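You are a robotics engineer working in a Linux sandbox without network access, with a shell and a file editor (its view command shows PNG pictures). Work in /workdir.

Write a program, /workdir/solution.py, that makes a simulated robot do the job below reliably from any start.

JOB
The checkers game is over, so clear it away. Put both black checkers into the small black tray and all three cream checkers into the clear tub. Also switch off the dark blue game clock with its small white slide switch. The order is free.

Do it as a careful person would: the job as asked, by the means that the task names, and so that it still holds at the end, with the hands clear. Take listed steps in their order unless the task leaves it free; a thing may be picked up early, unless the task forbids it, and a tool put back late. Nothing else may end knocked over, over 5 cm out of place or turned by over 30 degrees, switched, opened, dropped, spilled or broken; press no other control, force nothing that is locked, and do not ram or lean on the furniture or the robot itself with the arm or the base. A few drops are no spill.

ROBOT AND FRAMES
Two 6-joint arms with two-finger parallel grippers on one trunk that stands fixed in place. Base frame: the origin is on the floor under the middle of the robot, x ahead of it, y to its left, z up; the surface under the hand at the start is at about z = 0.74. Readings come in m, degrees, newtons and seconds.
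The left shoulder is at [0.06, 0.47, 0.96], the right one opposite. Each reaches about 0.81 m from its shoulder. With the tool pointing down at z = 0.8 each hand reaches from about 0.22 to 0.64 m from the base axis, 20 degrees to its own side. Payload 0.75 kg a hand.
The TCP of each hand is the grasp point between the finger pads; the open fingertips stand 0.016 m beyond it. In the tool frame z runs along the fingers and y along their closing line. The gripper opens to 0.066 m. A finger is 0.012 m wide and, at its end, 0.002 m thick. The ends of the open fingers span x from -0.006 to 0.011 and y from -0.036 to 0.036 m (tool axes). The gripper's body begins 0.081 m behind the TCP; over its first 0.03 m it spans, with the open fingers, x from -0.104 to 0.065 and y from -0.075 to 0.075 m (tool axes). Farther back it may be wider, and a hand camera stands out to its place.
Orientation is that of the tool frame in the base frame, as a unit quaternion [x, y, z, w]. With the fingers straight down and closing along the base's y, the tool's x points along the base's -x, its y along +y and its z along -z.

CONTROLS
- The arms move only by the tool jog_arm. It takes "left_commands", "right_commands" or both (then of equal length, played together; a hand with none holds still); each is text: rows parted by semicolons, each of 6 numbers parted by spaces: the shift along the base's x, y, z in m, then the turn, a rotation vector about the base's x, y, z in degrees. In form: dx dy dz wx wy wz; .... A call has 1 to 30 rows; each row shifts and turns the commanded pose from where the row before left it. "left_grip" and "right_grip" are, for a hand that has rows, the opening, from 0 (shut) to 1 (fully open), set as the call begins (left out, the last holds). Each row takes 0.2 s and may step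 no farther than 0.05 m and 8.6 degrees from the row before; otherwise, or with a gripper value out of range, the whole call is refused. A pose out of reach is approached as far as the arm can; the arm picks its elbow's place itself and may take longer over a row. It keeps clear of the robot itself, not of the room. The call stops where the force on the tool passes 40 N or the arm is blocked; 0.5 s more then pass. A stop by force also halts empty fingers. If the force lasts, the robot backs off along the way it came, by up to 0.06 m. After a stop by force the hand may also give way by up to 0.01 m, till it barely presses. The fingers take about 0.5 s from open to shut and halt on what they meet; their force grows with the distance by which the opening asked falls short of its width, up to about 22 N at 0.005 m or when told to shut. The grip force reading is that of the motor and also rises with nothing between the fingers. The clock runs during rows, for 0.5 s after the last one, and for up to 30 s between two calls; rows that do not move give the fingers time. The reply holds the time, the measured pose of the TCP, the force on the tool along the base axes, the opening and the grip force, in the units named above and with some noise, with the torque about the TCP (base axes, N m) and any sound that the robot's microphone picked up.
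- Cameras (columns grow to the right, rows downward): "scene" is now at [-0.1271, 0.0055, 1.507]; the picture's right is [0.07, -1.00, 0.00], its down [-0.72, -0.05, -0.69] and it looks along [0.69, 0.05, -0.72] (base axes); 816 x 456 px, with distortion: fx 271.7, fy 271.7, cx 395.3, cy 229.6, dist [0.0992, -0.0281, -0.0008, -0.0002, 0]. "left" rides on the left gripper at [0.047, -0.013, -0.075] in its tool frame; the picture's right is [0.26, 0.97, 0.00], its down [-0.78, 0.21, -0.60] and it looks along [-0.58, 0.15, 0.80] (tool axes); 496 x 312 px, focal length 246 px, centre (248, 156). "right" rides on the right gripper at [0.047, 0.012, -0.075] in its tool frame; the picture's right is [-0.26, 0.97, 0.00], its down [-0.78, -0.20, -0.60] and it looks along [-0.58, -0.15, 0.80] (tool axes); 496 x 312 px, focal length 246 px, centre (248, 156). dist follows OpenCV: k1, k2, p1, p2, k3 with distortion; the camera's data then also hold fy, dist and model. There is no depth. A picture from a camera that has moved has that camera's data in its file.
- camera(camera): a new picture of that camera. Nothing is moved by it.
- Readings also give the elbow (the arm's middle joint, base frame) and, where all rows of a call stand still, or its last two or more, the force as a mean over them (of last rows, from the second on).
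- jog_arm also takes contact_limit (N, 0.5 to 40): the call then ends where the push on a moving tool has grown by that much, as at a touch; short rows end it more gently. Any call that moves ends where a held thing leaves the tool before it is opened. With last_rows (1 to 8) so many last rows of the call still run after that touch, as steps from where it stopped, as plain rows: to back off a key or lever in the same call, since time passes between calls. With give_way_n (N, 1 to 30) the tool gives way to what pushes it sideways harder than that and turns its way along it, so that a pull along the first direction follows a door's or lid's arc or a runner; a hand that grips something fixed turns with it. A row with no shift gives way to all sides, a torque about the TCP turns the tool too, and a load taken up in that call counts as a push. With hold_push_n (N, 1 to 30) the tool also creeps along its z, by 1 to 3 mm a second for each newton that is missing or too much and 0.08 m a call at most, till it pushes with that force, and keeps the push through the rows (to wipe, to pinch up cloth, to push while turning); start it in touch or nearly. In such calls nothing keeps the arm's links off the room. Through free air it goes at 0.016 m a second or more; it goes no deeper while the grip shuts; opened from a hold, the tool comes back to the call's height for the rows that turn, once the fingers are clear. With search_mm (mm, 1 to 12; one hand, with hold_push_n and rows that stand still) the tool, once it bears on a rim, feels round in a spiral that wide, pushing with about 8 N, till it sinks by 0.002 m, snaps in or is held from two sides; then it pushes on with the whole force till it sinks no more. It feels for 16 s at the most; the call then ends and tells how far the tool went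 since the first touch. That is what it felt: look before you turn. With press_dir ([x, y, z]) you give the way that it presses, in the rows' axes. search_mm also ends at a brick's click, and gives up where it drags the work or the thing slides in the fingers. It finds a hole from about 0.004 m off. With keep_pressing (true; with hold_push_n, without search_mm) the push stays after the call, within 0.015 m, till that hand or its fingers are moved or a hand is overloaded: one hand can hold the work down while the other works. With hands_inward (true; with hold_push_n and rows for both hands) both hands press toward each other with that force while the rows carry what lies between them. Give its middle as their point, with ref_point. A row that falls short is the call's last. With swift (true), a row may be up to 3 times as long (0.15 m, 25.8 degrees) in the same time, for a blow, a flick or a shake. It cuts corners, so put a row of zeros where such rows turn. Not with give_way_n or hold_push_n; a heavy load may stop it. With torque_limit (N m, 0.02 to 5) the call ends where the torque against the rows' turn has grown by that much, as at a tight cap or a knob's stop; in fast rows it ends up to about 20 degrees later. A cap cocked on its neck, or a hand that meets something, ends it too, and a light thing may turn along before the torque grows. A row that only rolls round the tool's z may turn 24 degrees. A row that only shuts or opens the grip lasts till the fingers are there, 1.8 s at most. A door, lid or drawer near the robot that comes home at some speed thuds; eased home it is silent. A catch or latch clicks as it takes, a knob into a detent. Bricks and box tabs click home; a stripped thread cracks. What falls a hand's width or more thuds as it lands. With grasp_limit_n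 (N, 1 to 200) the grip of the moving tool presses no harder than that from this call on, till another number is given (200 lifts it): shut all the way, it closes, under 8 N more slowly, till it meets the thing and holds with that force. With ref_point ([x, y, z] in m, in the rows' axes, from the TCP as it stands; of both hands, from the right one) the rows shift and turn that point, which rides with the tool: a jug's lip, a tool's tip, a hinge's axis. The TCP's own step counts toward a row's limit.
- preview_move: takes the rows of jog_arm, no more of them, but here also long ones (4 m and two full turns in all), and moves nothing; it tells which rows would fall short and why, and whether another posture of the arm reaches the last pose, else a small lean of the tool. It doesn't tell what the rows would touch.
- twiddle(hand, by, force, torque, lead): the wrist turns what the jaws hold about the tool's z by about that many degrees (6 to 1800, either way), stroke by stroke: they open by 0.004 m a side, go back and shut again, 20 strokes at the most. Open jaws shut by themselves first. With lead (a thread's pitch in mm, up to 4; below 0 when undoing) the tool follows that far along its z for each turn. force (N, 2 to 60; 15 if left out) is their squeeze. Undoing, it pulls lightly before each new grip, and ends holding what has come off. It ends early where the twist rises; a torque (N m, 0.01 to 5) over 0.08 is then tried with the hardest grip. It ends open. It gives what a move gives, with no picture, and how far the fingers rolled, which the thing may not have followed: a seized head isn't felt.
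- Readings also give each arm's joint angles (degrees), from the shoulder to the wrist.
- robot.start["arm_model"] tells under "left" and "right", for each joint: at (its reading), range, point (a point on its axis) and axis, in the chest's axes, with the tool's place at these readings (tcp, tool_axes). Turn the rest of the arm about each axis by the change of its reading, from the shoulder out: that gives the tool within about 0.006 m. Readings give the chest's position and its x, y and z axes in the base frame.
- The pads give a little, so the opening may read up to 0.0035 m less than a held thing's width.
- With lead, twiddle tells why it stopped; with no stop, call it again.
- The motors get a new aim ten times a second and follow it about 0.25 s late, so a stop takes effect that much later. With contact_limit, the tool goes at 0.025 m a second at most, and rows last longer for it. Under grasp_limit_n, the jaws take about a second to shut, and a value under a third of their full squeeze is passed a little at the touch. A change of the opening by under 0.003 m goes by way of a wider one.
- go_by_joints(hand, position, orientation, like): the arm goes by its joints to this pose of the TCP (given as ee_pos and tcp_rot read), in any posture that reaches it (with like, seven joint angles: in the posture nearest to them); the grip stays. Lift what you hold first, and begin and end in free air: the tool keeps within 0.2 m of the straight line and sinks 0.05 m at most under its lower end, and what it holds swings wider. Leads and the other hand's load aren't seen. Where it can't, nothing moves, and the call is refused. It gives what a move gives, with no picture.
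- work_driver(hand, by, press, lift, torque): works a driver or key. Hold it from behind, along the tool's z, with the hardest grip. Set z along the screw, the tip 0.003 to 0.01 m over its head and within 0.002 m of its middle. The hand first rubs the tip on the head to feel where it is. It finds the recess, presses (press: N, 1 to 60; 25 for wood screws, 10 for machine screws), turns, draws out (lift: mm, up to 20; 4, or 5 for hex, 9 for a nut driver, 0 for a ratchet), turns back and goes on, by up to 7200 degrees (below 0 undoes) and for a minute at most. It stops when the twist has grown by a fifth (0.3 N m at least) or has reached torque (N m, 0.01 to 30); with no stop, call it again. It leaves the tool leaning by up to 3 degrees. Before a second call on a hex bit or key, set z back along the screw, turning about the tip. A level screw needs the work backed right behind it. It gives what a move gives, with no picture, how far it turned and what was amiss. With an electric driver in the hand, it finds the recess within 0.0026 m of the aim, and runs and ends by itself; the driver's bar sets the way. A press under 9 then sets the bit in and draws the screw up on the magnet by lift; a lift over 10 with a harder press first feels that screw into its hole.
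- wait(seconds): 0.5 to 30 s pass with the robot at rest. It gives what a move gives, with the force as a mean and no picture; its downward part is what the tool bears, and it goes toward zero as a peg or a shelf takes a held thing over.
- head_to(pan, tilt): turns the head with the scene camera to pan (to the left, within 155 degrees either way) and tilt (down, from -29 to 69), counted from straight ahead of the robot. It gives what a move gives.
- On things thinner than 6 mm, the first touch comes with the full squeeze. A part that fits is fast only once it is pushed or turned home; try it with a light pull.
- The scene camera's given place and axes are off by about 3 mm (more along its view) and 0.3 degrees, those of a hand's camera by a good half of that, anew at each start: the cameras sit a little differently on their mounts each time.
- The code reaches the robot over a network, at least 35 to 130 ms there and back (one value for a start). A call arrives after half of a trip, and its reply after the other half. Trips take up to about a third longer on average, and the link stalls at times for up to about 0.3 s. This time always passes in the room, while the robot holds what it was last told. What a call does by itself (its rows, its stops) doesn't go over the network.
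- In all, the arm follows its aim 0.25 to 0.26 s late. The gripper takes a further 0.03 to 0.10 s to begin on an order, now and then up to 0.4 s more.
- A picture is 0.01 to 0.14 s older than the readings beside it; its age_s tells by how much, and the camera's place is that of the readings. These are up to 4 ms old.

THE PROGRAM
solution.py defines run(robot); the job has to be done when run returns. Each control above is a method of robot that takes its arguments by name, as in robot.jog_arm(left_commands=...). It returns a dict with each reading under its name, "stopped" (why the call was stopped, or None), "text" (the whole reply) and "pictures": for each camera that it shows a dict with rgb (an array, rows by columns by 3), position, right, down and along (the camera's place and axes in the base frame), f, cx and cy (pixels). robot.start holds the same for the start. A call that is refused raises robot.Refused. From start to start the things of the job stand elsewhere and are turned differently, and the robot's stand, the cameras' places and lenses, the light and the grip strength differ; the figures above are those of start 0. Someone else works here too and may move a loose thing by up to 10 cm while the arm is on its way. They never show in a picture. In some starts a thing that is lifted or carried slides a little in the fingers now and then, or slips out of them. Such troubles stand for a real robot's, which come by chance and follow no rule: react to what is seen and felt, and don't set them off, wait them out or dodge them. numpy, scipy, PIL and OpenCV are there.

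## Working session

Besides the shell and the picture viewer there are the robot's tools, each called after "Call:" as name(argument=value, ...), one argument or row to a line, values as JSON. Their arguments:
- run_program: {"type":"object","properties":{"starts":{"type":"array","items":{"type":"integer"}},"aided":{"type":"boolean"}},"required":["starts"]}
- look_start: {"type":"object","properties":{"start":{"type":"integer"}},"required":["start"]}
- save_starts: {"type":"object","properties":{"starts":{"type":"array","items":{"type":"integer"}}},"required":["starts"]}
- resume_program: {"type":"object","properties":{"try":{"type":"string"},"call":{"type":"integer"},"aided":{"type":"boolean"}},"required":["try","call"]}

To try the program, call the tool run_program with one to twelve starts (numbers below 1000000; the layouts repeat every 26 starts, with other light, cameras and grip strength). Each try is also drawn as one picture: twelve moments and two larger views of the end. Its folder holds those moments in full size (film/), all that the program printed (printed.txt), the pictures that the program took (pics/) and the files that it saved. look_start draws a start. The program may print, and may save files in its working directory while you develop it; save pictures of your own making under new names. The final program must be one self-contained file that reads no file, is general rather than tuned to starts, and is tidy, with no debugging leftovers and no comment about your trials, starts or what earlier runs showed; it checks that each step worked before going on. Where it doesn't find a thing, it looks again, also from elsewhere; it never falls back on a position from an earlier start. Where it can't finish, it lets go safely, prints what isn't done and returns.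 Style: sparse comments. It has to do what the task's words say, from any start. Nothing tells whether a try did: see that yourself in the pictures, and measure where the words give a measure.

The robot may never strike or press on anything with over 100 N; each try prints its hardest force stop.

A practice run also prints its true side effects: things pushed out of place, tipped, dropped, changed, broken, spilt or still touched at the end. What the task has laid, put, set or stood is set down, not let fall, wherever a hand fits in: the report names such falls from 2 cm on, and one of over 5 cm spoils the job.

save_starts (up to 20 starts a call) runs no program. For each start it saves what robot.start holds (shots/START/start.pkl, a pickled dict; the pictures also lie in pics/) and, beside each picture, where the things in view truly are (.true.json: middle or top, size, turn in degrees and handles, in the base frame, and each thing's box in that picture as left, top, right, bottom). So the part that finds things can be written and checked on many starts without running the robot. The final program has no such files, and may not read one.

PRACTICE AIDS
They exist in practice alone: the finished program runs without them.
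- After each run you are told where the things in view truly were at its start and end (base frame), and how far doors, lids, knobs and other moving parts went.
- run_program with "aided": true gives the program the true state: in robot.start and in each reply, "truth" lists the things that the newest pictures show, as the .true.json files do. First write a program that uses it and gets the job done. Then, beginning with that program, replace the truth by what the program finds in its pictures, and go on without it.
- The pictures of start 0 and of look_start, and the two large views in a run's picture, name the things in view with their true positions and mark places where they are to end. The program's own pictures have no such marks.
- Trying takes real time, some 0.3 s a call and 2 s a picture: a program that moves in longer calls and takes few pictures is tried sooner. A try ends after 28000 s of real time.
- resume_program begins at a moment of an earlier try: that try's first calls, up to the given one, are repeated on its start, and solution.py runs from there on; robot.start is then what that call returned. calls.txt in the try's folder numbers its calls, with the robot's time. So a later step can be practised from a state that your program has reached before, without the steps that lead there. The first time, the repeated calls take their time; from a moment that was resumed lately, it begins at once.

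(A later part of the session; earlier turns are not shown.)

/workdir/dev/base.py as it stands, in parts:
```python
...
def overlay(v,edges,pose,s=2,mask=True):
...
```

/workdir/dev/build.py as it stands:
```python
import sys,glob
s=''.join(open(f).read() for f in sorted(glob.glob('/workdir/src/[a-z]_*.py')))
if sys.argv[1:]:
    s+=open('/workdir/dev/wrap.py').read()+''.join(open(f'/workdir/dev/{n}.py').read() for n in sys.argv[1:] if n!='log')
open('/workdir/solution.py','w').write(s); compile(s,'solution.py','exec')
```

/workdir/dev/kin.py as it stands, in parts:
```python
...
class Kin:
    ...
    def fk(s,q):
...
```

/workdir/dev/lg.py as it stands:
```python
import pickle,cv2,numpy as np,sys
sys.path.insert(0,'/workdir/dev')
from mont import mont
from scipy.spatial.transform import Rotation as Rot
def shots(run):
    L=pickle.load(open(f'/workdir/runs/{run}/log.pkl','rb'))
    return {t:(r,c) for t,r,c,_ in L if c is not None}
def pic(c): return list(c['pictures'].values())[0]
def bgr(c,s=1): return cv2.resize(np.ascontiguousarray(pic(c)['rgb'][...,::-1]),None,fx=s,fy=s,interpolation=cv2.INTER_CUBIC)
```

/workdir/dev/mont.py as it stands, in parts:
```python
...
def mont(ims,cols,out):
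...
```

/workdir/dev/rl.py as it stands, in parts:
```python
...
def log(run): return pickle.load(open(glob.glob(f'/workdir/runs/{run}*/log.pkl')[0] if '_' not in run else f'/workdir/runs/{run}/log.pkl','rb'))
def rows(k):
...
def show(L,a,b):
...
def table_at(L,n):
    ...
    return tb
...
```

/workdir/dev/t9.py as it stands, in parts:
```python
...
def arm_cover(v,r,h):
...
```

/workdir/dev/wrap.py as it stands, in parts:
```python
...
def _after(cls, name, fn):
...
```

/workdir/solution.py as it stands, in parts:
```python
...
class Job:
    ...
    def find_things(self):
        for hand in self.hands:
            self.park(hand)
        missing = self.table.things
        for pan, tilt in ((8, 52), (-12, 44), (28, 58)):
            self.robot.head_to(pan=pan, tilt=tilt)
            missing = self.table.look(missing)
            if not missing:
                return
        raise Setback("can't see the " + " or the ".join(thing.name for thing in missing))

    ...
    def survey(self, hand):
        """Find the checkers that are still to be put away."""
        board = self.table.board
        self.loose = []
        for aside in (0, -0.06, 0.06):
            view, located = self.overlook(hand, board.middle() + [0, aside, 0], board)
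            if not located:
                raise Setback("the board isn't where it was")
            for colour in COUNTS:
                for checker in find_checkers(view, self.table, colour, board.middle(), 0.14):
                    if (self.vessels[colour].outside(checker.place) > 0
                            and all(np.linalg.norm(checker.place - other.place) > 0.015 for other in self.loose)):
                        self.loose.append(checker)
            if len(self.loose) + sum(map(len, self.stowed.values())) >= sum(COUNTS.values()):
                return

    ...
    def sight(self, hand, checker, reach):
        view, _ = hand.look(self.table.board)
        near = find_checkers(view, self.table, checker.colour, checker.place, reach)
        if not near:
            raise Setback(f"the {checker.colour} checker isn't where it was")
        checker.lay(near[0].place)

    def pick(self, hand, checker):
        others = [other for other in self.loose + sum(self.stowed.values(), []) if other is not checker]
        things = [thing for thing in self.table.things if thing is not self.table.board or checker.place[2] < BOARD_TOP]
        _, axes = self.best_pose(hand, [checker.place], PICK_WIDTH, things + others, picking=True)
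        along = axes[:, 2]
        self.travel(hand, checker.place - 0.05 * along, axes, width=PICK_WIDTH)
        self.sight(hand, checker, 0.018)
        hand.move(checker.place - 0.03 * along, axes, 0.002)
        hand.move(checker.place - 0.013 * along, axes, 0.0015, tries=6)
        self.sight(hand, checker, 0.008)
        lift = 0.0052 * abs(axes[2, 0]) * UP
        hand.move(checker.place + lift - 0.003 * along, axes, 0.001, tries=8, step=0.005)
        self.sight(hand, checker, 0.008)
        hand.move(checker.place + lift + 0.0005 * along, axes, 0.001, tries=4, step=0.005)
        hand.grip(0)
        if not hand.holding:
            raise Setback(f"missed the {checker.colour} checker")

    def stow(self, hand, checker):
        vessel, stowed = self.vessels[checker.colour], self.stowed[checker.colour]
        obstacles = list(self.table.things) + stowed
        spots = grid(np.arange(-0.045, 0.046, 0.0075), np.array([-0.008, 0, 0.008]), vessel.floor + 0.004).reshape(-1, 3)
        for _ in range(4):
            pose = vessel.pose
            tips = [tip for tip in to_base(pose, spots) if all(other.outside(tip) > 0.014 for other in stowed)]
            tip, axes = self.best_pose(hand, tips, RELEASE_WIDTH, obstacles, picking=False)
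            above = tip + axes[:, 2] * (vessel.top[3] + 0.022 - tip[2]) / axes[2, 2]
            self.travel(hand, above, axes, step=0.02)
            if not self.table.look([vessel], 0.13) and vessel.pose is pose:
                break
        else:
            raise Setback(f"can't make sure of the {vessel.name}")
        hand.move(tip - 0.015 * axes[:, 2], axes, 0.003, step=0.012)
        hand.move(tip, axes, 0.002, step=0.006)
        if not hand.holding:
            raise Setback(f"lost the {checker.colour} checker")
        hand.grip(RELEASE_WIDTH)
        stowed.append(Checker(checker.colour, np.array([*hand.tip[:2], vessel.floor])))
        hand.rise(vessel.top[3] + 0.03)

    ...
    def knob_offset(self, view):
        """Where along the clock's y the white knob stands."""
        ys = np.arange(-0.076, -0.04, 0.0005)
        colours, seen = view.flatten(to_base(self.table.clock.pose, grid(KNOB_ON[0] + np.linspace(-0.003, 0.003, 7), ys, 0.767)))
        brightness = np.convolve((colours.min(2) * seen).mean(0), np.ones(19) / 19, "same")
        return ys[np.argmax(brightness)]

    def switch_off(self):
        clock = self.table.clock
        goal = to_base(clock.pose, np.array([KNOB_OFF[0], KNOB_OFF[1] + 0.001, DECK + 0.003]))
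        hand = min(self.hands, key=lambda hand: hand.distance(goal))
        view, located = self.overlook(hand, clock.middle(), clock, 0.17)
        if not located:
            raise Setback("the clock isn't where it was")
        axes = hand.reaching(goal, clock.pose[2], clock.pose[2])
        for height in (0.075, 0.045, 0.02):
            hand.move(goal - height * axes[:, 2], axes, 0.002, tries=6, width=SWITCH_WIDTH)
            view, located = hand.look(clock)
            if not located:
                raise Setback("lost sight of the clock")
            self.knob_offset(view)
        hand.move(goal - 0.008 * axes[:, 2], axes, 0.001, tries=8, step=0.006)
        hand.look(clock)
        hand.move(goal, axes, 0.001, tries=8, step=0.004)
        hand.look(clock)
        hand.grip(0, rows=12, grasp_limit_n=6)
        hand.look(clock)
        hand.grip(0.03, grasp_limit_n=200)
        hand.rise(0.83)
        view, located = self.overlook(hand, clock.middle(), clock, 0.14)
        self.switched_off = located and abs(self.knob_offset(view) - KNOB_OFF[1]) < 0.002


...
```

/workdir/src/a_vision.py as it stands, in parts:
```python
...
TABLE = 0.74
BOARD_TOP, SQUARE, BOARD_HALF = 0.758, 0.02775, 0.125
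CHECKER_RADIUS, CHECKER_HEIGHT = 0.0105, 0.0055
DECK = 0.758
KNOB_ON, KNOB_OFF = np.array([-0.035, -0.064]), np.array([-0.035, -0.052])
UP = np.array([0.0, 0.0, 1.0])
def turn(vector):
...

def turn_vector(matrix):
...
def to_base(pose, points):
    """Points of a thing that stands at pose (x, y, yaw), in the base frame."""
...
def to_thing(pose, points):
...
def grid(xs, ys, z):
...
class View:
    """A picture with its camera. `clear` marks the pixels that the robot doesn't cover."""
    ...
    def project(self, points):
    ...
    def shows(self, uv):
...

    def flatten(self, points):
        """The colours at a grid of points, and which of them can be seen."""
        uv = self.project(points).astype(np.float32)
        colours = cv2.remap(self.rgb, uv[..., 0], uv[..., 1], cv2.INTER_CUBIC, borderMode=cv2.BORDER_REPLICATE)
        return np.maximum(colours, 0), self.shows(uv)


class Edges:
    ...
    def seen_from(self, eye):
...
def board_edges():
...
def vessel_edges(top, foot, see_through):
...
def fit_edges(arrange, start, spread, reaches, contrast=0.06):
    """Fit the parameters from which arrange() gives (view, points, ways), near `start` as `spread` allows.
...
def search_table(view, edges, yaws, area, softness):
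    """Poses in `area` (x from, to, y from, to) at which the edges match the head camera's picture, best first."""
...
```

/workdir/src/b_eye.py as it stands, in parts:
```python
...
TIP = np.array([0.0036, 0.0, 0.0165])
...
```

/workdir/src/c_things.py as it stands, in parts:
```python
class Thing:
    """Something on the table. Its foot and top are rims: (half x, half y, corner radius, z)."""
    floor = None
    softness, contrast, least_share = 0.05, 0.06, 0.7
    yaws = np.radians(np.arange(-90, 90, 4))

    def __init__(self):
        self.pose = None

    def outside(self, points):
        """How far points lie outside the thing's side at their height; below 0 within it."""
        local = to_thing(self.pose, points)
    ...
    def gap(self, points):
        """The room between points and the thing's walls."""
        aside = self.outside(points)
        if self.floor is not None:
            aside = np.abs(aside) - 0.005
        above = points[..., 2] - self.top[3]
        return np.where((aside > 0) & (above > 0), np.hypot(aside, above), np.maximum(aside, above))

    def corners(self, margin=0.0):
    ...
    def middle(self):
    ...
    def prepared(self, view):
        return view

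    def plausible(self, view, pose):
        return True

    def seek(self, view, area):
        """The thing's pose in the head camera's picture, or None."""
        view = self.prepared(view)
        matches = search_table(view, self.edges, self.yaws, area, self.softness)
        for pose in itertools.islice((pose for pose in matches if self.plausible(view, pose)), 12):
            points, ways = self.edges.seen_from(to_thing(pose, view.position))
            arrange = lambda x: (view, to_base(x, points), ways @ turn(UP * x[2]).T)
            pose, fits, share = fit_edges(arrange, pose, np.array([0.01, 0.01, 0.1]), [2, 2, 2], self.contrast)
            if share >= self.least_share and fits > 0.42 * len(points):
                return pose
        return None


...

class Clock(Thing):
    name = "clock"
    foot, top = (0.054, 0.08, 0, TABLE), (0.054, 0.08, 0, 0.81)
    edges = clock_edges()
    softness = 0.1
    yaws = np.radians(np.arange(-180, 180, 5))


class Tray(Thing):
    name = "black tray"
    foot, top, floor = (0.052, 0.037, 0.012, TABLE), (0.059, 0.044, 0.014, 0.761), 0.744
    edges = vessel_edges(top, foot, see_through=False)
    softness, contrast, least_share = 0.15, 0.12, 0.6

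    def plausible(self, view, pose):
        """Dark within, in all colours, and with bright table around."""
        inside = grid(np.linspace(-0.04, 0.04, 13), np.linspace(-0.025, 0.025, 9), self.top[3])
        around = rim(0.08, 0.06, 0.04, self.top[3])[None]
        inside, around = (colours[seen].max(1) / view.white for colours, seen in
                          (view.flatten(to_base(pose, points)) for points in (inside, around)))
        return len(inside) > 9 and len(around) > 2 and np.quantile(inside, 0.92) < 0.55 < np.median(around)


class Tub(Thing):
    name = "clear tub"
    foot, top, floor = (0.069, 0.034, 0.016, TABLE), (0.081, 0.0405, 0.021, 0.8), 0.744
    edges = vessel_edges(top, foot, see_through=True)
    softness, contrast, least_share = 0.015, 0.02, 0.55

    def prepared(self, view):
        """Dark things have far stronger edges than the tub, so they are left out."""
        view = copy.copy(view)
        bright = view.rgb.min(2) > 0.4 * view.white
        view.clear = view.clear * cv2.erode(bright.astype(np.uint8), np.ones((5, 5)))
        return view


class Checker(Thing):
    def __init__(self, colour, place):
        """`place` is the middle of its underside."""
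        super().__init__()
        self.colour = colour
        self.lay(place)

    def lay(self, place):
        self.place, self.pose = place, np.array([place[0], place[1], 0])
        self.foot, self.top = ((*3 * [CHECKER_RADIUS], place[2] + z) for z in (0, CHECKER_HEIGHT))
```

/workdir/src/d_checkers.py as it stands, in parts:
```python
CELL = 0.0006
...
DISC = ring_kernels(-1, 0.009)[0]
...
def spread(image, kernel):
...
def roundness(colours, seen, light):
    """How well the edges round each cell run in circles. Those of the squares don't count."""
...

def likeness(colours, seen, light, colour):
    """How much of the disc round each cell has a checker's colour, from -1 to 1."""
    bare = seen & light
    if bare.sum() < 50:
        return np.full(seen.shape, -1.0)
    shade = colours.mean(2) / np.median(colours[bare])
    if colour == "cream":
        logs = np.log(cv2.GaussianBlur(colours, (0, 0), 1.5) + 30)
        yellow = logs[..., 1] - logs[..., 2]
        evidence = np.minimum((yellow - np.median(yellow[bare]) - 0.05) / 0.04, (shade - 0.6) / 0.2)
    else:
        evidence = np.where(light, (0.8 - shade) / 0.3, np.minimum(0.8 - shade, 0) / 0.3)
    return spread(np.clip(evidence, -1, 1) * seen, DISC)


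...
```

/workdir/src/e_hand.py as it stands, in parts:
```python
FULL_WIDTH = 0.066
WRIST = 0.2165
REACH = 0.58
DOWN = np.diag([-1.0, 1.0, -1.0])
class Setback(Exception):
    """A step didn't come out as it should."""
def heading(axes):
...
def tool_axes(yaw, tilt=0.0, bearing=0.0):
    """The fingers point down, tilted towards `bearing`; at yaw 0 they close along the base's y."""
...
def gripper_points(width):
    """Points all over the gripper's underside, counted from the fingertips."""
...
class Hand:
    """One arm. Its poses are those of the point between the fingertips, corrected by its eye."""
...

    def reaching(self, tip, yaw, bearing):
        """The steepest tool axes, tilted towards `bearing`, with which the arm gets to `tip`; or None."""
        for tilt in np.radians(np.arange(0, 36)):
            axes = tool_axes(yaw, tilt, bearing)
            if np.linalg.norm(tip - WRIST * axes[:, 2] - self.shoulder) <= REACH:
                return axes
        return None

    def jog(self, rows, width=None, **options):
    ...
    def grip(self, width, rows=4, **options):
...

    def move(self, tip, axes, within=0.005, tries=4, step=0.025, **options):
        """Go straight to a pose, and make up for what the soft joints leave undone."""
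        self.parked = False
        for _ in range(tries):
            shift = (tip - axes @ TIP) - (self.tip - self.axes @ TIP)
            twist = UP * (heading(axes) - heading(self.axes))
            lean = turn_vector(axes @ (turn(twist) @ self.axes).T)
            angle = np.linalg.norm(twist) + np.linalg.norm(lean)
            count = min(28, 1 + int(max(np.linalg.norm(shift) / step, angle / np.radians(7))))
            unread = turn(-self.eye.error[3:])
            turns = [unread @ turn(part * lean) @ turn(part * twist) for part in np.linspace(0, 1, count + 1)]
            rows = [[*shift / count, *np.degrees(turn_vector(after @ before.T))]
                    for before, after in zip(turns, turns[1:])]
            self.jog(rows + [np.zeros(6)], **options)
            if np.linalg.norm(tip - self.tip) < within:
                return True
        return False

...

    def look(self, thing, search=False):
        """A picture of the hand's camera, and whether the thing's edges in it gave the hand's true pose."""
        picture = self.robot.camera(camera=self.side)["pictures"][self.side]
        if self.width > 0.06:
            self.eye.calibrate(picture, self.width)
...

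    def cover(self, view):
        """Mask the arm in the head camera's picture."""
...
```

```bash
cd /workdir; cat > dev/t17.py <<'E'
from rl import *
from t9 import arm_cover
L=log('006'); ims=[]; last=L[0][3]
for n,(name,w,k,r,s) in enumerate(L):
    if name=='jog_arm': last=r
    if name=='camera' and k['camera']=='scene' and 'stow' in w and n<166:
        tb=table_at(L,n); v=View(pic(r))
        for h in('left','right'): arm_cover(v,last,h)
        th=tb.tub if n>70 else tb.tray
        for t in tb.things:
            if t is not th: v.cover(t.corners(),1)
        v=th.prepared(v); c=v.project(th.middle()).astype(int)
        ims.append(overlay(v,th.edges,th.pose,3)[3*c[1]-150:3*c[1]+150,3*c[0]-150:3*c[0]+150])
        P,W=th.edges.seen_from(to_thing(th.pose,v.position)); out=''
        for d in[(0,0),(.02,0),(-.02,0),(.05,0),(-.05,0),(0,.02),(0,-.02)]:
            p=th.pose+[*d,0]; x,f,sh=fit_edges(lambda x:(v,to_base(x,P),W@turn(UP*x[2]).T),p,np.array([.003,.003,.04]),[2,2],th.contrast); out+=' %.2f/%.2f'%(f/len(P),sh)
        print(n,out)
mont(ims,5,'dev/m.png')
E
python dev/t17.py; python dev/rl.py 006 89 108 | sed 's/  */ /g; s/ tip \[[^]]*\]//' | cut -c1-150
```

```text
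26  0.66/1.02 0.04/0.07 0.00/0.00 0.00/0.00 0.00/0.00 0.01/0.02 0.00/0.00
62  0.69/1.00 0.05/0.09 0.00/0.00 0.00/0.00 0.00/0.00 0.01/0.02 0.00/0.00
97  0.44/0.83 0.10/0.22 0.19/0.32 0.02/0.06 0.16/0.21 0.15/0.34 0.19/0.37
133  0.43/0.79 0.11/0.23 0.20/0.33 0.07/0.19 0.17/0.22 0.13/0.30 0.18/0.33
89 clear_away/pick/grip d [0. 0. 0.] -> [317.3 112.9 758.1] F [-0.9, 4.1, 9.4] w 0.0199 
90 travel/rise/move d [ 0.1 0.4 67.9] -> [312.5 118.8 803.9] F [-1.8, 3.3, -8.6] w 0.0199 
91 travel/rise/move d [ 4.4 -4.8 22.3] -> [316.7 113. 825.1] F [-1.0, 2.1, -8.7] w 0.0199 
92 stow/travel/move d [ 98.1 -104.8 1. ] -> [420.5 3.2 837.8] F [-21.6, 27.3, -2.2] w 0.0199 
93 stow/travel/move d [ -2.9 5.1 -11.9] -> [420.5 9.6 826.2] F [9.2, -10.7, 4.1] w 0.0199 
94 stow/travel/move d [-2.7 -0.9 -4.2] -> [417.1 9.6 816.4] F [11.8, -14.4, 2.1] w 0.0199 
95 stow/travel/move d [ 0.8 -0.7 5.6] -> [415.9 11.6 810.7] F [14.6, -20.1, -2.0] w 0.0199 
96 stow/travel/move d [ 2. -2.5 11.4] -> [417.7 8.8 823.6] F [-10.0, 13.1, -5.5] w 0.0199 
97 clear_away/stow scene [('dish', [0.395, 0.446, 0.744]), ('storage t', [0.427, 0.005, 0.77]), ('checkers ', [0.402, 0.134, 0.75]), ('game cloc', [0.
98 clear_away/stow/move d [ 1.4 -1.6 -60.6] -> [420.9 1.7 784.2] F [4.4, -5.8, 4.6] w 0.0199 
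99 clear_away/stow/move d [ -1.4 5. -21.3] -> [416.6 7.2 760.6] F [-8.2, 10.1, 3.4] w 0.0199 
100 clear_away/stow/move d [ 2.6 -0.1 2.4] -> [418.2 9. 760.4] F [-20.8, 27.3, 1.4] w 0.0199 
101 clear_away/stow/move d [ 0.8 -1.8 2.6] -> [421. 7.4 763. ] F [-15.9, 19.5, 3.1] w 0.0199 
102 clear_away/stow/move d [ -1.4 -0.7 -15. ] -> [421.5 6.3 751.5] F [0.8, -1.5, 5.4] w 0.0199 
103 clear_away/stow/move d [-1.9 0.3 -3.5] -> [418.8 8.3 745.1] F [-18.0, 25.0, 3.3] w 0.0199 
104 clear_away/stow/move d [ 0.6 -1.6 2.9] -> [419.3 7.4 747.8] F [-21.2, 28.8, 3.7] w 0.0199 
105 clear_away/stow/grip d [0. 0. 0.] -> [419.1 7.8 744.4] F [-12.7, 18.4, 1.8] w 0.0279 
106 stow/rise/move d [-1.6 2. 85.6] -> [415.9 12.3 806.5] F [-3.3, 6.3, -8.1] w 0.0279 
107 stow/rise/move d [ 1.2 -2.1 23.6] -> [418.9 6.8 830.6] F [-4.3, 6.0, -8.7] w 0.0279 
```

View /workdir/dev/m.png

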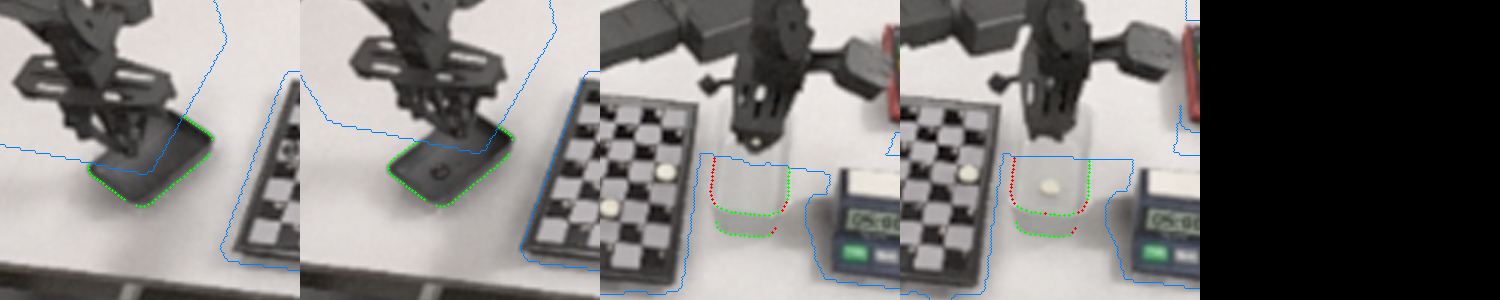

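```bash
cd /workdir; cat > dev/t18.py <<'E'
from rl import *
from kin import Kin,J
from scipy.optimize import least_squares
np.set_printoptions(precision=2)
def series(L,h):
    st=L[0][3]; K=Kin(st['arm_model'][h],np.array(st['chest position'])); out=[]
    dp=np.zeros(3); dR=Rot.identity()
    for n,(name,w,k,r,s) in enumerate(L):
        if name!='jog_arm' or h+'_commands' not in k: continue
        for row in rows(k)[1]: dp=dp+row[:3]; dR=Rot.from_rotvec(row[3:],degrees=True)*dR
        q=np.radians(r[h+'_joint angles'])[J]; p,R,Jm=K.fk(q)
        pm=np.array(r[h+'_ee_pos']);Rm=Rot.from_quat(r[h+'_tcp_rot'])
        q=q+np.linalg.solve(Jm,np.r_[pm-p,(Rm*R.inv()).as_rotvec()])
        out.append(dict(n=n,q=q,J=Jm,pm=pm,Rm=Rm,dp=dp,dR=dR,tau=-Jm.T@np.r_[r[h+'_ft_force'],r[h+'_moment']],w=w))
    p0=np.array(st[h+'_ee_pos']);R0=Rot.from_quat(st[h+'_tcp_rot'])
    lag=lambda z:np.array([np.linalg.solve(o['J'],np.r_[p0+z[:3]+o['dp']-o['pm'],(o['dR']*Rot.from_rotvec(z[3:6])*R0*o['Rm'].inv()).as_rotvec()]) for o in out])
    T=np.array([o['tau'] for o in out])
    sol=least_squares(lambda z:(lag(z)-T*z[6:12]).ravel(),np.r_[np.zeros(6),np.full(6,.01)],loss='soft_l1',f_scale=.003)
    print('offset',sol.x[:3]*1000,np.degrees(sol.x[3:6]),'kp',1/sol.x[6:12],'res',np.degrees(sol.fun.reshape(-1,6).std(0)))
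    return out,np.degrees(lag(sol.x)),T
if __name__=='__main__':
    S,E,T=series(log(sys.argv[1]),sys.argv[2]); Q=np.degrees([o['q'] for o in S]); dQ=np.diff(Q,axis=0); E=E[1:]; T=T[1:]
    for j in range(6):
        for sg in(-1,1):
            m=sg*dQ[:,j]>.3
            if m.sum(): print(j,sg,m.sum(),'lag',np.quantile(E[m,j],[.1,.5,.9]),'tau',np.quantile(T[m,j],[.1,.5,.9]))
    if len(sys.argv)>3:
      for o,dq,e,t in zip(S[1:],dQ,E,T):
        if int(sys.argv[3])<=o['n']<int(sys.argv[4]): print(o['n'],'dq',dq[:3],'lag',e[:3],'tau',t[:3])
E
python dev/t18.py 006 left 90 108 | sed 's/  */ /g'
```

```text
offset [-2.32 -1.32 2.24] [-0.71 -0.37 -0.06] kp [ 189.19 454.24 617.34 94.55 3287.15 351.65] res [0.17 0.87 0.45 0.25 0.36 0.29]
0 -1 13 lag [-0.42 -0.21 0.16] tau [-0.64 -0.39 -0.05]
0 1 14 lag [0.09 0.25 0.32] tau [0.1 0.35 0.69]
1 -1 22 lag [-3.25 -2.09 -1.26] tau [-4.73 -3.43 0.78]
1 1 57 lag [-0.45 0.1 0.43] tau [-3.55 1.65 3.14]
2 -1 33 lag [-1.22 -0.58 0.27] tau [-7.69 -4.84 -2.2 ]
2 1 35 lag [-0.4 0.08 0.52] tau [0.19 3.01 4.84]
3 -1 24 lag [-0.38 -0.09 0.28] tau [-0.16 0.05 0.17]
3 1 27 lag [-0.12 0.2 0.42] tau [-0.08 0.02 0.3 ]
4 -1 64 lag [-0.48 -0.22 0.21] tau [-2.53 0.31 1.65]
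4 1 35 lag [-0.34 0.05 0.58] tau [-6.12 -1.01 0.07]
5 -1 31 lag [-0.41 -0.13 0.22] tau [-0.06 0.02 0.07]
5 1 28 lag [-0.13 0.19 0.54] tau [-0.06 -0.02 0.04]
90 dq [ 0.03 -4.71 -1.85] lag [-0.04 -2.36 -0.4 ] tau [ 0.15 -3.97 -3.03]
91 dq [-0.04 -2.73 -0.03] lag [-0.05 -2.24 -0.72] tau [ 0.21 -3.8 -2.63]
92 dq [ -2.41 32.52 -63.65] lag [-0.14 -0.01 -1.65] tau [-0.38 -4.68 -7.27]
93 dq [ 0.08 -0.25 2.73] lag [ 0.33 -1.01 0.36] tau [0.52 3.71 3.84]
94 dq [0.5 0.04 1.81] lag [ 0.3 -1.68 0.6 ] tau [0.4 3.32 4.46]
95 dq [ 0.09 -0.16 1.44] lag [ 0.19 -2.26 -0.46] tau [-0.3 1.93 4.85]
96 dq [-0.01 0.09 -2.68] lag [ 0.08 -2.48 0.31] tau [-0.06 -4.87 -4.82]
98 dq [0.06 1.19 5.23] lag [-0.1 -0.56 0.62] tau [-0.02 3.55 2.85]
99 dq [-0.03 2.15 0.26] lag [-0.24 -0.07 -0.84] tau [-0.31 -0.21 -2.22]
100 dq [-0.24 0.37 -0.71] lag [-0.14 0.13 -1.74] tau [ 0.02 -5.15 -8.14]
101 dq [ 0.02 0.57 -1.64] lag [-0.06 -0.16 -1.15] tau [-0.48 -2.48 -5.21]
102 dq [-0.01 1.12 -0.02] lag [ 0.03 -0.16 -0.48] tau [-0.18 3.18 1.67]
103 dq [-0.02 0.1 1.05] lag [ 0.14 -0.22 -0.92] tau [ 0.45 -3.81 -6.81]
104 dq [ 0.05 0.43 -1.4 ] lag [ 0.19 -0.64 -0.11] tau [ 0.29 -4.45 -7.82]
105 dq [ 0.04 -0.06 0.79] lag [ 0.15 -0.61 -0.83] tau [ 0.6 -3.13 -5.09]
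106 dq [ 0.02 -3.14 -5.67] lag [ 0.14 -3.57 0.49] tau [ 0.72 -5.39 -3.56]
107 dq [ 0.01 -1.65 -1.39] lag [ 0.12 -4.62 2.73] tau [ 0.15 -5.65 -3.76]
```

```bash
cd /workdir; python - <<'E'
p='/workdir/src/c_things.py'; s=open(p).read()
s=s.replace('''        if self.floor is not None:
            aside = np.abs(aside) - 0.005''','''        if self.hollow:
            aside = np.abs(aside) - 0.005''').replace("    floor = None\n","    hollow = False\n")
a=s.index("    def seek(self"); b=s.index("class Clock")
s=s[:a]+'''    def fit(self, view, pose, slack):
        """The pose near this one that fits best, and the parts that fit of the edges in sight and of all."""
        points, ways = self.edges.seen_from(to_thing(pose, view.position))
        arrange = lambda x: (view, to_base(x, points), ways @ turn(UP * x[2]).T)
        pose, fits, share = fit_edges(arrange, pose, slack * np.array([1, 1, 10]), [2, 2, 2], self.contrast)
        return pose, share, fits / len(points)

    def seek(self, view, area):
        """The thing's pose in the head camera's picture, or None."""
        view = self.prepared(view)
        matches = search_table(view, self.edges, self.yaws, area, self.softness)
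        for match in itertools.islice((match for match in matches if self.plausible(view, match)), 12):
            pose, share, whole = self.fit(view, match, 0.01)
            if share >= self.least_share and whole > 0.42:
                return pose
        return None

    def stands_at(self, pose):
        return np.linalg.norm(pose[:2] - self.pose[:2]) < 0.006 and abs(np.sin(pose[2] - self.pose[2])) < 0.1

    def stays(self, view):
        """Whether what shows of the thing is still in its place."""
        pose, share, whole = self.fit(self.prepared(view), self.pose, 0.003)
        return share >= self.least_share and whole > 0.2 and self.stands_at(pose)


class Board(Thing):
    name = "board"
    foot, top, floor = (BOARD_HALF, BOARD_HALF, 0, TABLE), (BOARD_HALF, BOARD_HALF, 0, 0.76), BOARD_TOP
    edges = board_edges()
    least_share = 0.85

    def ground(self, view, points):
        """Which of these points on it may hold a checker, and which are bright when bare."""
        squares = to_thing(self.pose, points)[..., :2] / SQUARE
        return self.outside(points) < -0.002, (np.floor(squares).sum(2) % 2 == 1) & (np.abs(squares).max(2) < 4)


'''+s[b:]
s=s.replace('''    edges = vessel_edges(top, foot, see_through=False)
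''','''    edges = vessel_edges(top, foot, see_through=False)
    hollow = True
''').replace('''    edges = vessel_edges(top, foot, see_through=True)
''','''    edges = vessel_edges(top, foot, see_through=True)
    hollow = True
''')
s=s.replace('''np.median(around)

''','''np.median(around)

    def ground(self, view, points):
        inside = np.maximum(self.outside(points), self.outside(view.at_height(points, self.top[3]))) < 0
        return inside, np.zeros_like(inside)

''')
s=s.replace('''        return view


class Checker''','''        return view

    def ground(self, view, points):
        inside = self.outside(points) < 0.004
        return inside, inside


class Checker''')
a=s.index("class Checker")
s=s[:a]+'''class Checker(Thing):
    def __init__(self, colour, support, place):
        super().__init__()
        self.colour, self.support = colour, support
        self.pose = np.array([place[0], place[1], 0])
        self.foot, self.top = ((*3 * [CHECKER_RADIUS], support.floor + z) for z in (0, CHECKER_HEIGHT))

    @property
    def place(self):
        """The middle of its underside."""
        return np.array([*self.pose[:2], self.support.floor])


class Table:
    """Where the things stand, as the head camera sees them."""
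    floor = TABLE
    area = (0.22, 0.78, -0.55, 0.7)

    def __init__(self, robot, hands):
        self.robot, self.hands = robot, hands
        self.board, self.clock, self.tray, self.tub = self.things = Board(), Clock(), Tray(), Tub()

    def view(self):
        view = View(self.robot.camera(camera="scene")["pictures"]["scene"])
        for hand in self.hands:
            hand.cover(view)
        return view

    def find(self, things):
        """Look for these things; returns those that don't show."""
        view, missing = self.view(), []
        for thing in self.things:
            if thing not in things:
                view.cover(thing.corners(), 1)
        for thing in things:
            pose = thing.seek(view, self.area)
            if pose is None:
                missing.append(thing)
                continue
            if thing.pose is None or not thing.stands_at(pose):
                thing.pose = pose
            view.cover(thing.corners(), 1)
        return missing

    def ground(self, view, points):
        free = copy.copy(view)
        free.clear = view.clear.copy()
        for thing in (self.board, self.clock, self.tray):
            free.cover(thing.corners(0.003), 1)
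        usable = free.shows(view.project(points)) & (self.tub.outside(points) > -0.004)
        return usable, usable

    def clear_height(self, start, end):
        """How high the fingertips must be to pass over all that stands along a way."""
        way = np.linspace(start, end, 40)
        return 0.026 + max([BOARD_TOP] + [thing.top[3] for thing in self.things if thing.outside(way).min() < 0.05])
'''
open(p,'w').write(s)

p='/workdir/src/a_vision.py'; s=open(p).read()
s=s.replace('''    def flatten(self, points):''','''    def at_height(self, points, z):
        """Where the lines of sight to these points pass a height."""
        return points + (points - self.position) * (points[..., 2:] - z) / (self.position[2] - points[..., 2:])

    def flatten(self, points):''')
open(p,'w').write(s)

p='/workdir/src/d_checkers.py'; s=open(p).read()
a=s.index("def likeness")
s=s[:a]+'''def likeness(colours, seen, light, colour, white):
    """How much of the disc round each cell has a checker's colour, from -1 to 1."""
    bare = np.median(colours[seen & light], 0) if np.sum(seen & light) > 200 else white
    shade = colours.mean(2) / bare.mean()
    if colour == "cream":
        tint = np.log((cv2.GaussianBlur(colours, (0, 0), 1.5) + 30) / (bare + 30))
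        evidence = np.minimum((tint[..., 1] - tint[..., 2] - 0.05) / 0.04, (shade - 0.6) / 0.2)
    else:
        evidence = np.where(light, 0.8 - shade, np.minimum(0.8 - shade, 0)) / 0.3
    return spread(np.clip(evidence, -1, 1) * seen, DISC)


def find_checkers(view, support, colour, centre, reach):
    """The checkers of a colour that show on `support` within `reach` of `centre`, the plainest first."""
    steps = np.arange(-reach - 0.02, reach + 0.02, CELL)
    points = grid(centre[0] + steps, centre[1] + steps, support.floor + (0.0045 if colour == "cream" else 0.0012))
    colours, seen = view.flatten(points)
    usable, light = support.ground(view, view.at_height(points, support.floor))
    white = np.median(view.rgb[view.grey >= view.white], 0)
    likes = likeness(colours, seen & usable, light, colour, 0.7 * white)
    scores = roundness(colours, seen & usable, light) + 0.15 * likes
    peaks = (scores == cv2.dilate(scores, np.ones((25, 25)))) & (np.abs(points[..., :2] - centre[:2]).max(2) <= reach)
    global FOUND
    FOUND = sorted(((scores[i, j], likes[i, j], points[i, j]) for i, j in np.argwhere(peaks & (scores > 0.1))), key=lambda f: -f[0])
    peaks &= (scores > 0.3) & (likes > (0.2 if colour == "cream" else -0.3))
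    return [Checker(colour, support, place) for place in points[peaks][np.argsort(-scores[peaks])]]
'''
open(p,'w').write(s)

p='/workdir/src/e_hand.py'; s=open(p).read()
s=s.replace("REACH = 0.58","REACH = 0.575")
a=s.index("    def reaching"); b=s.index("    def jog")
s=s[:a]+'''    def reaches(self, tip, axes):
        return np.linalg.norm(tip - WRIST * axes[:, 2] - self.shoulder) <= REACH

    def steepest(self, tip, yaw, bearing):
        """The tool axes, tilted towards `bearing` no more than needed, with which the arm gets to `tip`."""
        for tilt in np.radians(np.arange(0, 40)):
            if self.reaches(tip, axes := tool_axes(yaw, tilt, bearing)):
                return axes
        raise Setback(f"the {self.side} arm doesn't reach")

'''+s[b:]
a=s.index("    def move"); b=s.index("    def look")
s=s[:a]+'''    def step(self, tip, axes, stride=0.025, **options):
        """Command the straight move from the hand's pose to this one."""
        self.parked = False
        shift = (tip - axes @ TIP) - (self.tip - self.axes @ TIP)
        twist = UP * (heading(axes) - heading(self.axes))
        lean = turn_vector(axes @ (turn(twist) @ self.axes).T)
        angle = np.linalg.norm(twist) + np.linalg.norm(lean)
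        count = min(29, 1 + int(max(np.linalg.norm(shift) / stride, angle / np.radians(7))))
        unread = turn(-self.eye.error[3:])
        turns = [unread @ turn(part * lean) @ turn(part * twist) for part in np.linspace(0, 1, count + 1)]
        rows = [[*shift / count, *np.degrees(turn_vector(after @ before.T))] for before, after in zip(turns, turns[1:])]
        self.jog(rows + [np.zeros(6)], **options)

    def move(self, tip, axes, within, **options):
        """Go to a pose, and make up for what the soft joints leave undone."""
        for _ in range(4):
            self.step(tip, axes, **options)
            if np.linalg.norm(tip - self.tip) < within:
                return
        if np.linalg.norm(tip - self.tip) > 0.025:
            raise Setback(f"the {self.side} arm falls short")

    def rise(self, height):
        place, axes = self.tip[:2], self.axes
        for _ in range(4):
            if self.tip[2] < height - 0.005:
                self.step(np.array([*place, height]), axes)

    def swung(self, tip):
        """The tool axes that put the fingertips over `tip` while the wrist stays above its spot."""
        level = (tip - self.tip)[:2] / WRIST + self.axes[:2, 2]
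        return turn(np.cross(self.axes[:, 2], [*level, -np.sqrt(1 - level @ level)])) @ self.axes

    def lower(self, goal, within, low_within):
        """Come down on a point in ever shorter steps; stops, without pressing, where something is in the way.

        The shoulder and elbow have much play, so they never turn back and the wrist does the aiming.
        """
        unfollowed = 0.0
        for _ in range(10):
            height = self.tip[2]
            above = height - goal[2]
            if above < low_within and np.linalg.norm((goal - self.tip)[:2]) < within:
                return
            drop = max(0.0, 0.75 * above, min(above, 0.002))
            tip = np.array([goal[0], goal[1], height - drop])
            self.step(tip, self.swung(tip), stride=max(0.004, drop / 4))
            unfollowed = unfollowed + self.tip[2] - tip[2] if height - self.tip[2] < 0.3 * drop else 0.0
            if unfollowed > (0.0025 if above < 0.008 else 0.02):
                self.step(self.tip + unfollowed * UP, self.axes)
                return

'''+s[b:]
open(p,'w').write(s)
E
cat > src/f_job.py <<'E'


COUNTS = {"black": 2, "cream": 3}
PICK_WIDTH, RELEASE_WIDTH, SWITCH_WIDTH = 0.034, 0.027, 0.046
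PARKING = np.array([0.27, 0.55, 1.02])


def tilt_of(axes):
    return np.arcsin(np.linalg.norm(axes[:2, 2]))


def roomiest(hand, poses, width, obstacles):
    """Of the poses (tip, axes), the one that leaves the gripper room and is nearest to upright."""
    points = gripper_points(width)
    best, best_worth = None, -np.inf
    for tip, axes in poses:
        placed = tip + points @ axes.T
        room = min(thing.gap(placed).min() for thing in obstacles)
        worth = min(room, 0.012) - 0.015 * tilt_of(axes) - 0.001 * abs(heading(axes) - hand.bearing(tip))
        if room > -0.002 and worth > best_worth:
            best, best_worth = (tip, axes), worth
    if best is None:
        raise Setback("there is no room for the gripper")
    return best


class Job:
    def __init__(self, robot):
        self.robot = robot
        self.hands = [Hand(robot, "left"), Hand(robot, "right")]
        self.table = Table(robot, self.hands)
        self.vessels = {"black": self.table.tray, "cream": self.table.tub}
        self.stowed = {"black": [], "cream": []}
        self.loose = []
        self.carried = None
        self.last_seen = []

    # Getting about

    def nearest_hand(self, places):
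        return min(self.hands, key=lambda hand: max(map(hand.distance, places)))

    def park(self, hand):
        if not hand.parked:
            hand.rise(0.85)
            hand.move(PARKING * [1, np.sign(hand.shoulder[1]), 1], tool_axes(0), 0.02, stride=0.035, width=FULL_WIDTH)
            hand.parked = True

    def travel(self, hand, tip, axes, within=0.008, **options):
        """Go to a pose by a way above the things."""
        height = self.table.clear_height(hand.tip, tip)
        hand.rise(height)
        hand.move(np.array([*tip[:2], max(tip[2], height)]), axes, within, **options)

    def overlook(self, hand, point, thing, height, search=False):
        """A view of `point` from above, and whether the edges of `thing` gave its true place."""
        for other in self.hands:
            if other is not hand:
                self.park(other)
        yaw = hand.bearing(point) / 2
        tip = np.array([*point[:2] - 0.4 * height * np.array([np.cos(yaw), np.sin(yaw)]), TABLE + height])
        self.travel(hand, tip, hand.steepest(tip, yaw, hand.bearing(tip)), 0.015, width=FULL_WIDTH)
        return hand.look(thing, search)

    def find_things(self):
        for hand in self.hands:
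            self.park(hand)
        missing = self.table.things
        for pan, tilt in ((8, 52), (-12, 44), (28, 58)):
            self.robot.head_to(pan=pan, tilt=tilt)
            if not (missing := self.table.find(missing)):
                return
        raise Setback("can't see the " + " or the ".join(thing.name for thing in missing))

    # The checkers

    def lacking(self, colour):
        return COUNTS[colour] - len(self.stowed[colour])

    def view_board(self, hand, aside=0.0):
        board = self.table.board
        view, located = self.overlook(hand, board.middle() + [0, aside, 0], board, 0.19, search=True)
        if not located:
            raise Setback("the board isn't where it was")
        return view

    def note_loose(self, view, supports, centre, reach):
        """Add the checkers in this view to the loose ones. Returns whether all are now accounted for."""
        for colour, support in itertools.product(COUNTS, supports):
            if self.lacking(colour) > 0 and support is not self.vessels[colour]:
                for checker in find_checkers(view, support, colour, centre, reach):
                    if all(other.outside(checker.place) > 0.004 for other in self.loose):
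                        self.loose.append(checker)
        return all(sum(checker.colour == colour for checker in self.loose) >= self.lacking(colour) for colour in COUNTS)

    def count(self, colour):
        """Look into a vessel and note the checkers of its colour."""
        vessel, board = self.vessels[colour], self.table.board
        hand = next(hand for hand in self.hands if not hand.parked)
        view, _ = self.overlook(hand, vessel.middle(), board, 0.125)
        self.stowed[colour] = find_checkers(view, vessel, colour, vessel.middle(), 0.075)
        self.note_loose(view, [vessel], vessel.middle(), 0.075)

    def survey(self):
        """Find the checkers still to be put away: on the board, in the vessels, then on the table around."""
        table, board = self.table, self.table.board
        hand = self.nearest_hand([board.middle(), table.tray.middle()])
        self.loose = []
        for aside in (0, -0.06, 0.06):
            if self.note_loose(self.view_board(hand, aside), [board], board.middle(), 0.14):
                return
        for colour in COUNTS:
            self.count(colour)

    def sight(self, hand, checker, reach):
        view, _ = hand.look(self.table.board)
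        near = find_checkers(view, checker.support, checker.colour, checker.place, reach)
        if not near:
            raise Setback(f"the {checker.colour} checker isn't where it was")
        checker.pose = near[0].pose

    def grasp_axes(self, hand, checker):
        """The fingers may lean only about their closing line, so that both tips come equally low."""
        others = [other for other in self.loose + sum(self.stowed.values(), []) if other is not checker]
        things = [thing for thing in self.table.things if thing.hollow or thing is not checker.support]
        yaws = hand.bearing(checker.place) + np.radians(np.arange(-100, 101, 10))
        choices = (tool_axes(yaw, tilt, yaw) for yaw in yaws for tilt in np.radians(np.arange(-24, 37, 3)))
        poses = [(checker.place, axes) for axes in choices if hand.reaches(checker.place, axes)]
        return roomiest(hand, poses, PICK_WIDTH, things + others)[1]

    def pick(self, hand, checker):
        axes = self.grasp_axes(hand, checker)
        self.travel(hand, checker.place + 0.05 * UP, axes, 0.006, width=PICK_WIDTH)
        before = checker.place
        self.sight(hand, checker, 0.018)
        if np.linalg.norm(checker.place - before) > 0.008:
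            hand.move(np.array([*checker.place[:2], hand.tip[2]]), axes, 0.005)
        hand.lower(checker.place + 0.012 * UP, 0.002, 0.004)
        self.sight(hand, checker, 0.008)
        lowest = 0.001 + 0.005 * abs(hand.axes[2, 0])
        hand.lower(checker.place + lowest * UP, 0.0015, 0.0005)
        self.sight(hand, checker, 0.008)
        hand.lower(checker.place + lowest * UP, 0.002, 0.0008)
        hand.grip(0)
        if not hand.holding:
            raise Setback(f"missed the {checker.colour} checker")
        self.loose.remove(checker)
        self.carried = checker

    def release_pose(self, hand, vessel, stowed):
        spots = to_base(vessel.pose, grid(np.arange(-0.045, 0.046, 0.0075), np.array([-0.008, 0, 0.008]), 0))
        poses = []
        for spot, height in itertools.product(spots.reshape(-1, 3), (0.003, 0.008)):
            tip = spot + (vessel.floor + height) * UP
            if all(other.outside(tip) > 0.013 for other in stowed):
                bearing = hand.bearing(tip)
                upright = hand.steepest(tip, bearing, bearing)
                poses += [(tip, upright @ turn(UP * swing)) for swing in np.radians(np.arange(-100, 101, 10))]
        return roomiest(hand, poses, RELEASE_WIDTH, list(self.table.things) + stowed)

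    def stow(self, hand, checker):
        vessel, stowed = self.vessels[checker.colour], self.stowed[checker.colour]
        for _ in range(3):
            tip, axes = self.release_pose(hand, vessel, stowed)
            self.travel(hand, tip, axes, 0.012, stride=0.02)
            if vessel.stays(self.table.view()):
                break
            raise Setback(f"can't make sure of the {vessel.name}")
        hand.lower(np.array([*tip[:2], vessel.top[3] + 0.012]), 0.004, 0.03)
        hand.lower(tip, 0.004, 0.0015)
        if not hand.holding:
            raise Setback(f"lost the {checker.colour} checker")
        hand.grip(RELEASE_WIDTH)
        self.carried = None
        hand.rise(vessel.top[3] + 0.026)
        view, _ = hand.look(self.table.board)
        laid = find_checkers(view, vessel, checker.colour, tip, 0.013)
        stowed.append(laid[0] if laid else Checker(checker.colour, vessel, tip))

    def clear_checkers(self):
        self.survey()
        for colour, vessel in self.vessels.items():
            checkers = [checker for checker in self.loose if checker.colour == colour]
            hand = self.nearest_hand([checker.place for checker in checkers] + [vessel.middle()])
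            if checkers and hand.parked:
                self.view_board(hand)
            for checker in checkers:
                self.pick(hand, checker)
                self.stow(hand, checker)
            self.count(colour)

    # The switch

    def knob_offset(self, view):
        """Where along the clock's y the white knob stands."""
        ys = np.arange(-0.076, -0.04, 0.0005)
        strip = grid(KNOB_ON[0] + np.linspace(-0.003, 0.003, 7), ys, 0.767)
        colours, seen = view.flatten(to_base(self.table.clock.pose, strip))
        brightness = np.convolve((colours.min(2) * seen).mean(0), np.ones(19) / 19, "same")
        return ys[np.argmax(brightness)]

    def view_clock(self, hand):
        view, located = hand.look(self.table.clock)
        if not located:
            raise Setback("the clock isn't where it was")
        return view

    def switch_off(self):
        """The fingers close on the knob's off position, so that the outer one slides it there."""
        clock = self.table.clock
        goal = to_base(clock.pose, np.array([KNOB_OFF[0], KNOB_OFF[1] + 0.001, DECK + 0.003]))
        hand = self.nearest_hand([goal])
        view, located = self.overlook(hand, clock.middle(), clock, 0.17, search=True)
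        if not located:
            raise Setback("the clock isn't where it was")
        axes = hand.steepest(goal, clock.pose[2], clock.pose[2])
        for height in (0.09, 0.055):
            hand.move(goal + height * UP, axes, 0.004, width=SWITCH_WIDTH)
            self.knob_offset(self.view_clock(hand))
        hand.lower(goal + 0.014 * UP, 0.001, 0.003)
        self.view_clock(hand)
        hand.lower(goal, 0.001, 0.001)
        self.knob_offset(self.view_clock(hand))
        hand.grip(0, rows=12, grasp_limit_n=6)
        hand.look(clock)
        hand.grip(0.034, grasp_limit_n=200)
        hand.rise(0.83)
        view, located = self.overlook(hand, clock.middle(), clock, 0.14, search=True)
        self.knob_offset(view)


def run(robot):
    job = Job(robot)
    job.find_things()
    job.switch_off()
    job.clear_checkers()
    for hand in job.hands:
        job.park(hand)
    job.table.view()
E
cat > dev/verbose.py <<'E'
def _p(*a): print(len(_LOG) - 1, *a)
_after(Job, 'pick', lambda s, r, h, c: _p('picked', h.side, c.colour, (c.place - h.tip) @ h.axes * 1000, 'yaw %.0f tilt %.0f roll %.1f' % (np.degrees(heading(h.axes)), np.degrees(tilt_of(h.axes)), 57.3 * h.axes[2, 1]), 'w', h.width))
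_after(Job, 'stow', lambda s, r, h, c: _p('stowed', s.stowed[c.colour][-1].place * 1000, ['%.2f/%.1f' % f[:2] for f in FOUND[:2]]))
_after(Job, 'release_pose', lambda s, r, h, v, st: _p(' to', r[0] * 1000, 'yaw %.0f tilt %.0f room %.1f' % (np.degrees(heading(r[1])), np.degrees(tilt_of(r[1])), 1000 * min(x.gap(r[0] + gripper_points(RELEASE_WIDTH) @ r[1].T).min() for x in s.table.things))))
_after(Job, 'count', lambda s, r, c: _p('count', c, len(s.stowed[c])))
_after(Job, 'knob_offset', lambda s, r, v: _p('knob %.1f' % (r * 1000)))
_after(Hand, 'look', lambda s, r, t, search=False: t.name == 'clock' and _p(' clock', to_thing(t.pose, s.tip) * 1000, s.width, s.eye.last[0], round(s.eye.last[1], 2)))
E
python dev/build.py verbose
```

```text
(no output)
```

Call:
run_program(
  starts=[0],
  aided=true,
)

```text
start 0: the program ran to its end; ended at 205 s after 155 calls; force stops 0; side effects: none; picture: runs/007_start0/film.png
truly, at the start (base frame, m): checker middle [0.424, 0.297, 0.761], turned 0.0 degrees; dish top [0.395, 0.446, 0.744], turned -29.0 degrees; checker middle [0.313, 0.297, 0.761], turned 0.0 degrees; checker middle [0.424, 0.103, 0.761], turned 0.0 degrees; storage tub middle [0.427, 0.005, 0.77], turned 0.0 degrees; checker middle [0.313, 0.103, 0.761], turned 0.0 degrees; checker middle [0.368, 0.158, 0.761], turned 0.0 degrees; game clock power switch middle [0.341, -0.234, 0.762], slid to 0.012 (shut 0.0, open 0.012); game clock rocker middle [0.405, -0.17, 0.8], turned to -5.0 degrees (shut -5.0, open 5.0); game clock start button middle [0.339, -0.112, 0.76], slid to -0.0 (shut 0.0, open 0.002); game clock reset button middle [0.339, -0.144, 0.76], slid to -0.0 (shut 0.0, open 0.002); game clock middle [0.376, -0.17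, 0.766], turned -90.0 degrees; game clock time button middle [0.339, -0.176, 0.76], slid to -0.0 (shut 0.0, open 0.002); checkers board middle [0.41, 0.137, 0.75], turned 90.0 degrees; checkers board folding half middle [0.41, 0.264, 0.754], turned to 0.0 degrees (shut 180.0, open 0.0); button pad power switch middle [0.574, -0.171, 0.77], slid to 0.012 (shut 0.0, open 0.012)
truly, at the end (base frame, m): checker middle [0.407, 0.44, 0.747], turned 22.0 degrees; dish top [0.395, 0.446, 0.744], turned -29.0 degrees; checker middle [0.377, 0.458, 0.747], turned 31.0 degrees; checker middle [0.387, 0.003, 0.747], turned -20.0 degrees; storage tub middle [0.418, 0.001, 0.77], turned 0.0 degrees; checker middle [0.413, 0.001, 0.747], turned -37.0 degrees; checker middle [0.452, -0.004, 0.747], turned -46.0 degrees; piece tray middle [0.395, 0.446, 0.751], turned -29.0 degrees; checkers board folding half middle [0.401, 0.258, 0.754], turned to 0.0 degrees (shut 180.0, open 0.0)
truly, parts that move: game clock power switch slides from 0 (shut) to 12 (open) mm: 12 at the start, 0.1 to 12 on the way, 0.1 at the end; game clock rocker turns from -5 (shut) to 5 (open) degrees: -5 at the start, -5 to -5 on the way, -5 at the end; game clock start button slides from 0 (shut) to 2 (open) mm: -0 at the start, -0 to -0 on the way, -0 at the end; game clock reset button slides from 0 (shut) to 2 (open) mm: -0 at the start, -0 to -0 on the way, -0 at the end; game clock time button slides from 0 (shut) to 2 (open) mm: -0 at the start, -0 to -0 on the way, -0 at the end; checkers board folding half turns from 180 (shut) to 0 (open) degrees: 0 at the start, 0 to 0 on the way, 0 at the end; button pad power switch slides from 0 (shut) to 12 (open) mm: 12 at the start, 12 to 12 on the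 way, 12 at the end; save button slides from 0 (shut) to 2 (open) mm: -0 at the start, -0 to -0 on the way, -0 at the end
6  clock [-66.2 -28.4 912.5] 0.066 229 0.96
9  clock [-34.6 -50.8 848.8] 0.046 192 0.9
9 knob -64.5
11  clock [-35.7 -51.1 817.1] 0.046 168 0.9
11 knob -64.5
14  clock [-35.9 -50.4 776. ] 0.046 115 0.83
18  clock [-34.4 -51.4 760.4] 0.046 84 0.75
18 knob -64.5
20  clock [-36.2 -52.2 758.5] 0.0086 48 0.57
26  clock [-51.  -19.7 880.2] 0.0657 181 0.81
26 knob -52.5
40 picked left black [-0.8  0.6  1.3] yaw -33 tilt 0 roll 0.1 w 0.0198
40  to [374.2 459.1 747. ] yaw -2 tilt 0 room 13.6
53 stowed [375.4 461.5 744. ] ['0.74/-0.0']
64 picked left black [-0.9 -0.4  0.1] yaw -26 tilt 1 roll 0.3 w 0.0198
64  to [406.9 440.8 747. ] yaw -5 tilt 0 room 13.6
77 stowed [407.5 441.4 744. ] ['0.71/-0.0']
79 count black 2
89 picked left cream [-1.2  0.8  1.1] yaw -56 tilt 1 roll -0.9 w 0.0198
89  to [419.3   6.9 752. ] yaw -92 tilt 3 room 12.8
102 stowed [421.1   8.7 744. ] ['0.80/0.9']
116 picked left cream [-0.4  0.1 -0.1] yaw -45 tilt 0 roll -0.4 w 0.0199
116  to [457.   -0.2 752. ] yaw -90 tilt 11 room 10.7
128 stowed [460.   1. 744.] ['0.82/0.8']
139 picked left cream [ 0.2 -1.2  0.6] yaw -55 tilt 2 roll -2.1 w 0.0199
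139  to [396.8   6.3 752. ] yaw -74 tilt 0 room 4.6
151 stowed [396.2   5.7 744. ] ['0.79/0.8']
153 count cream 3
```

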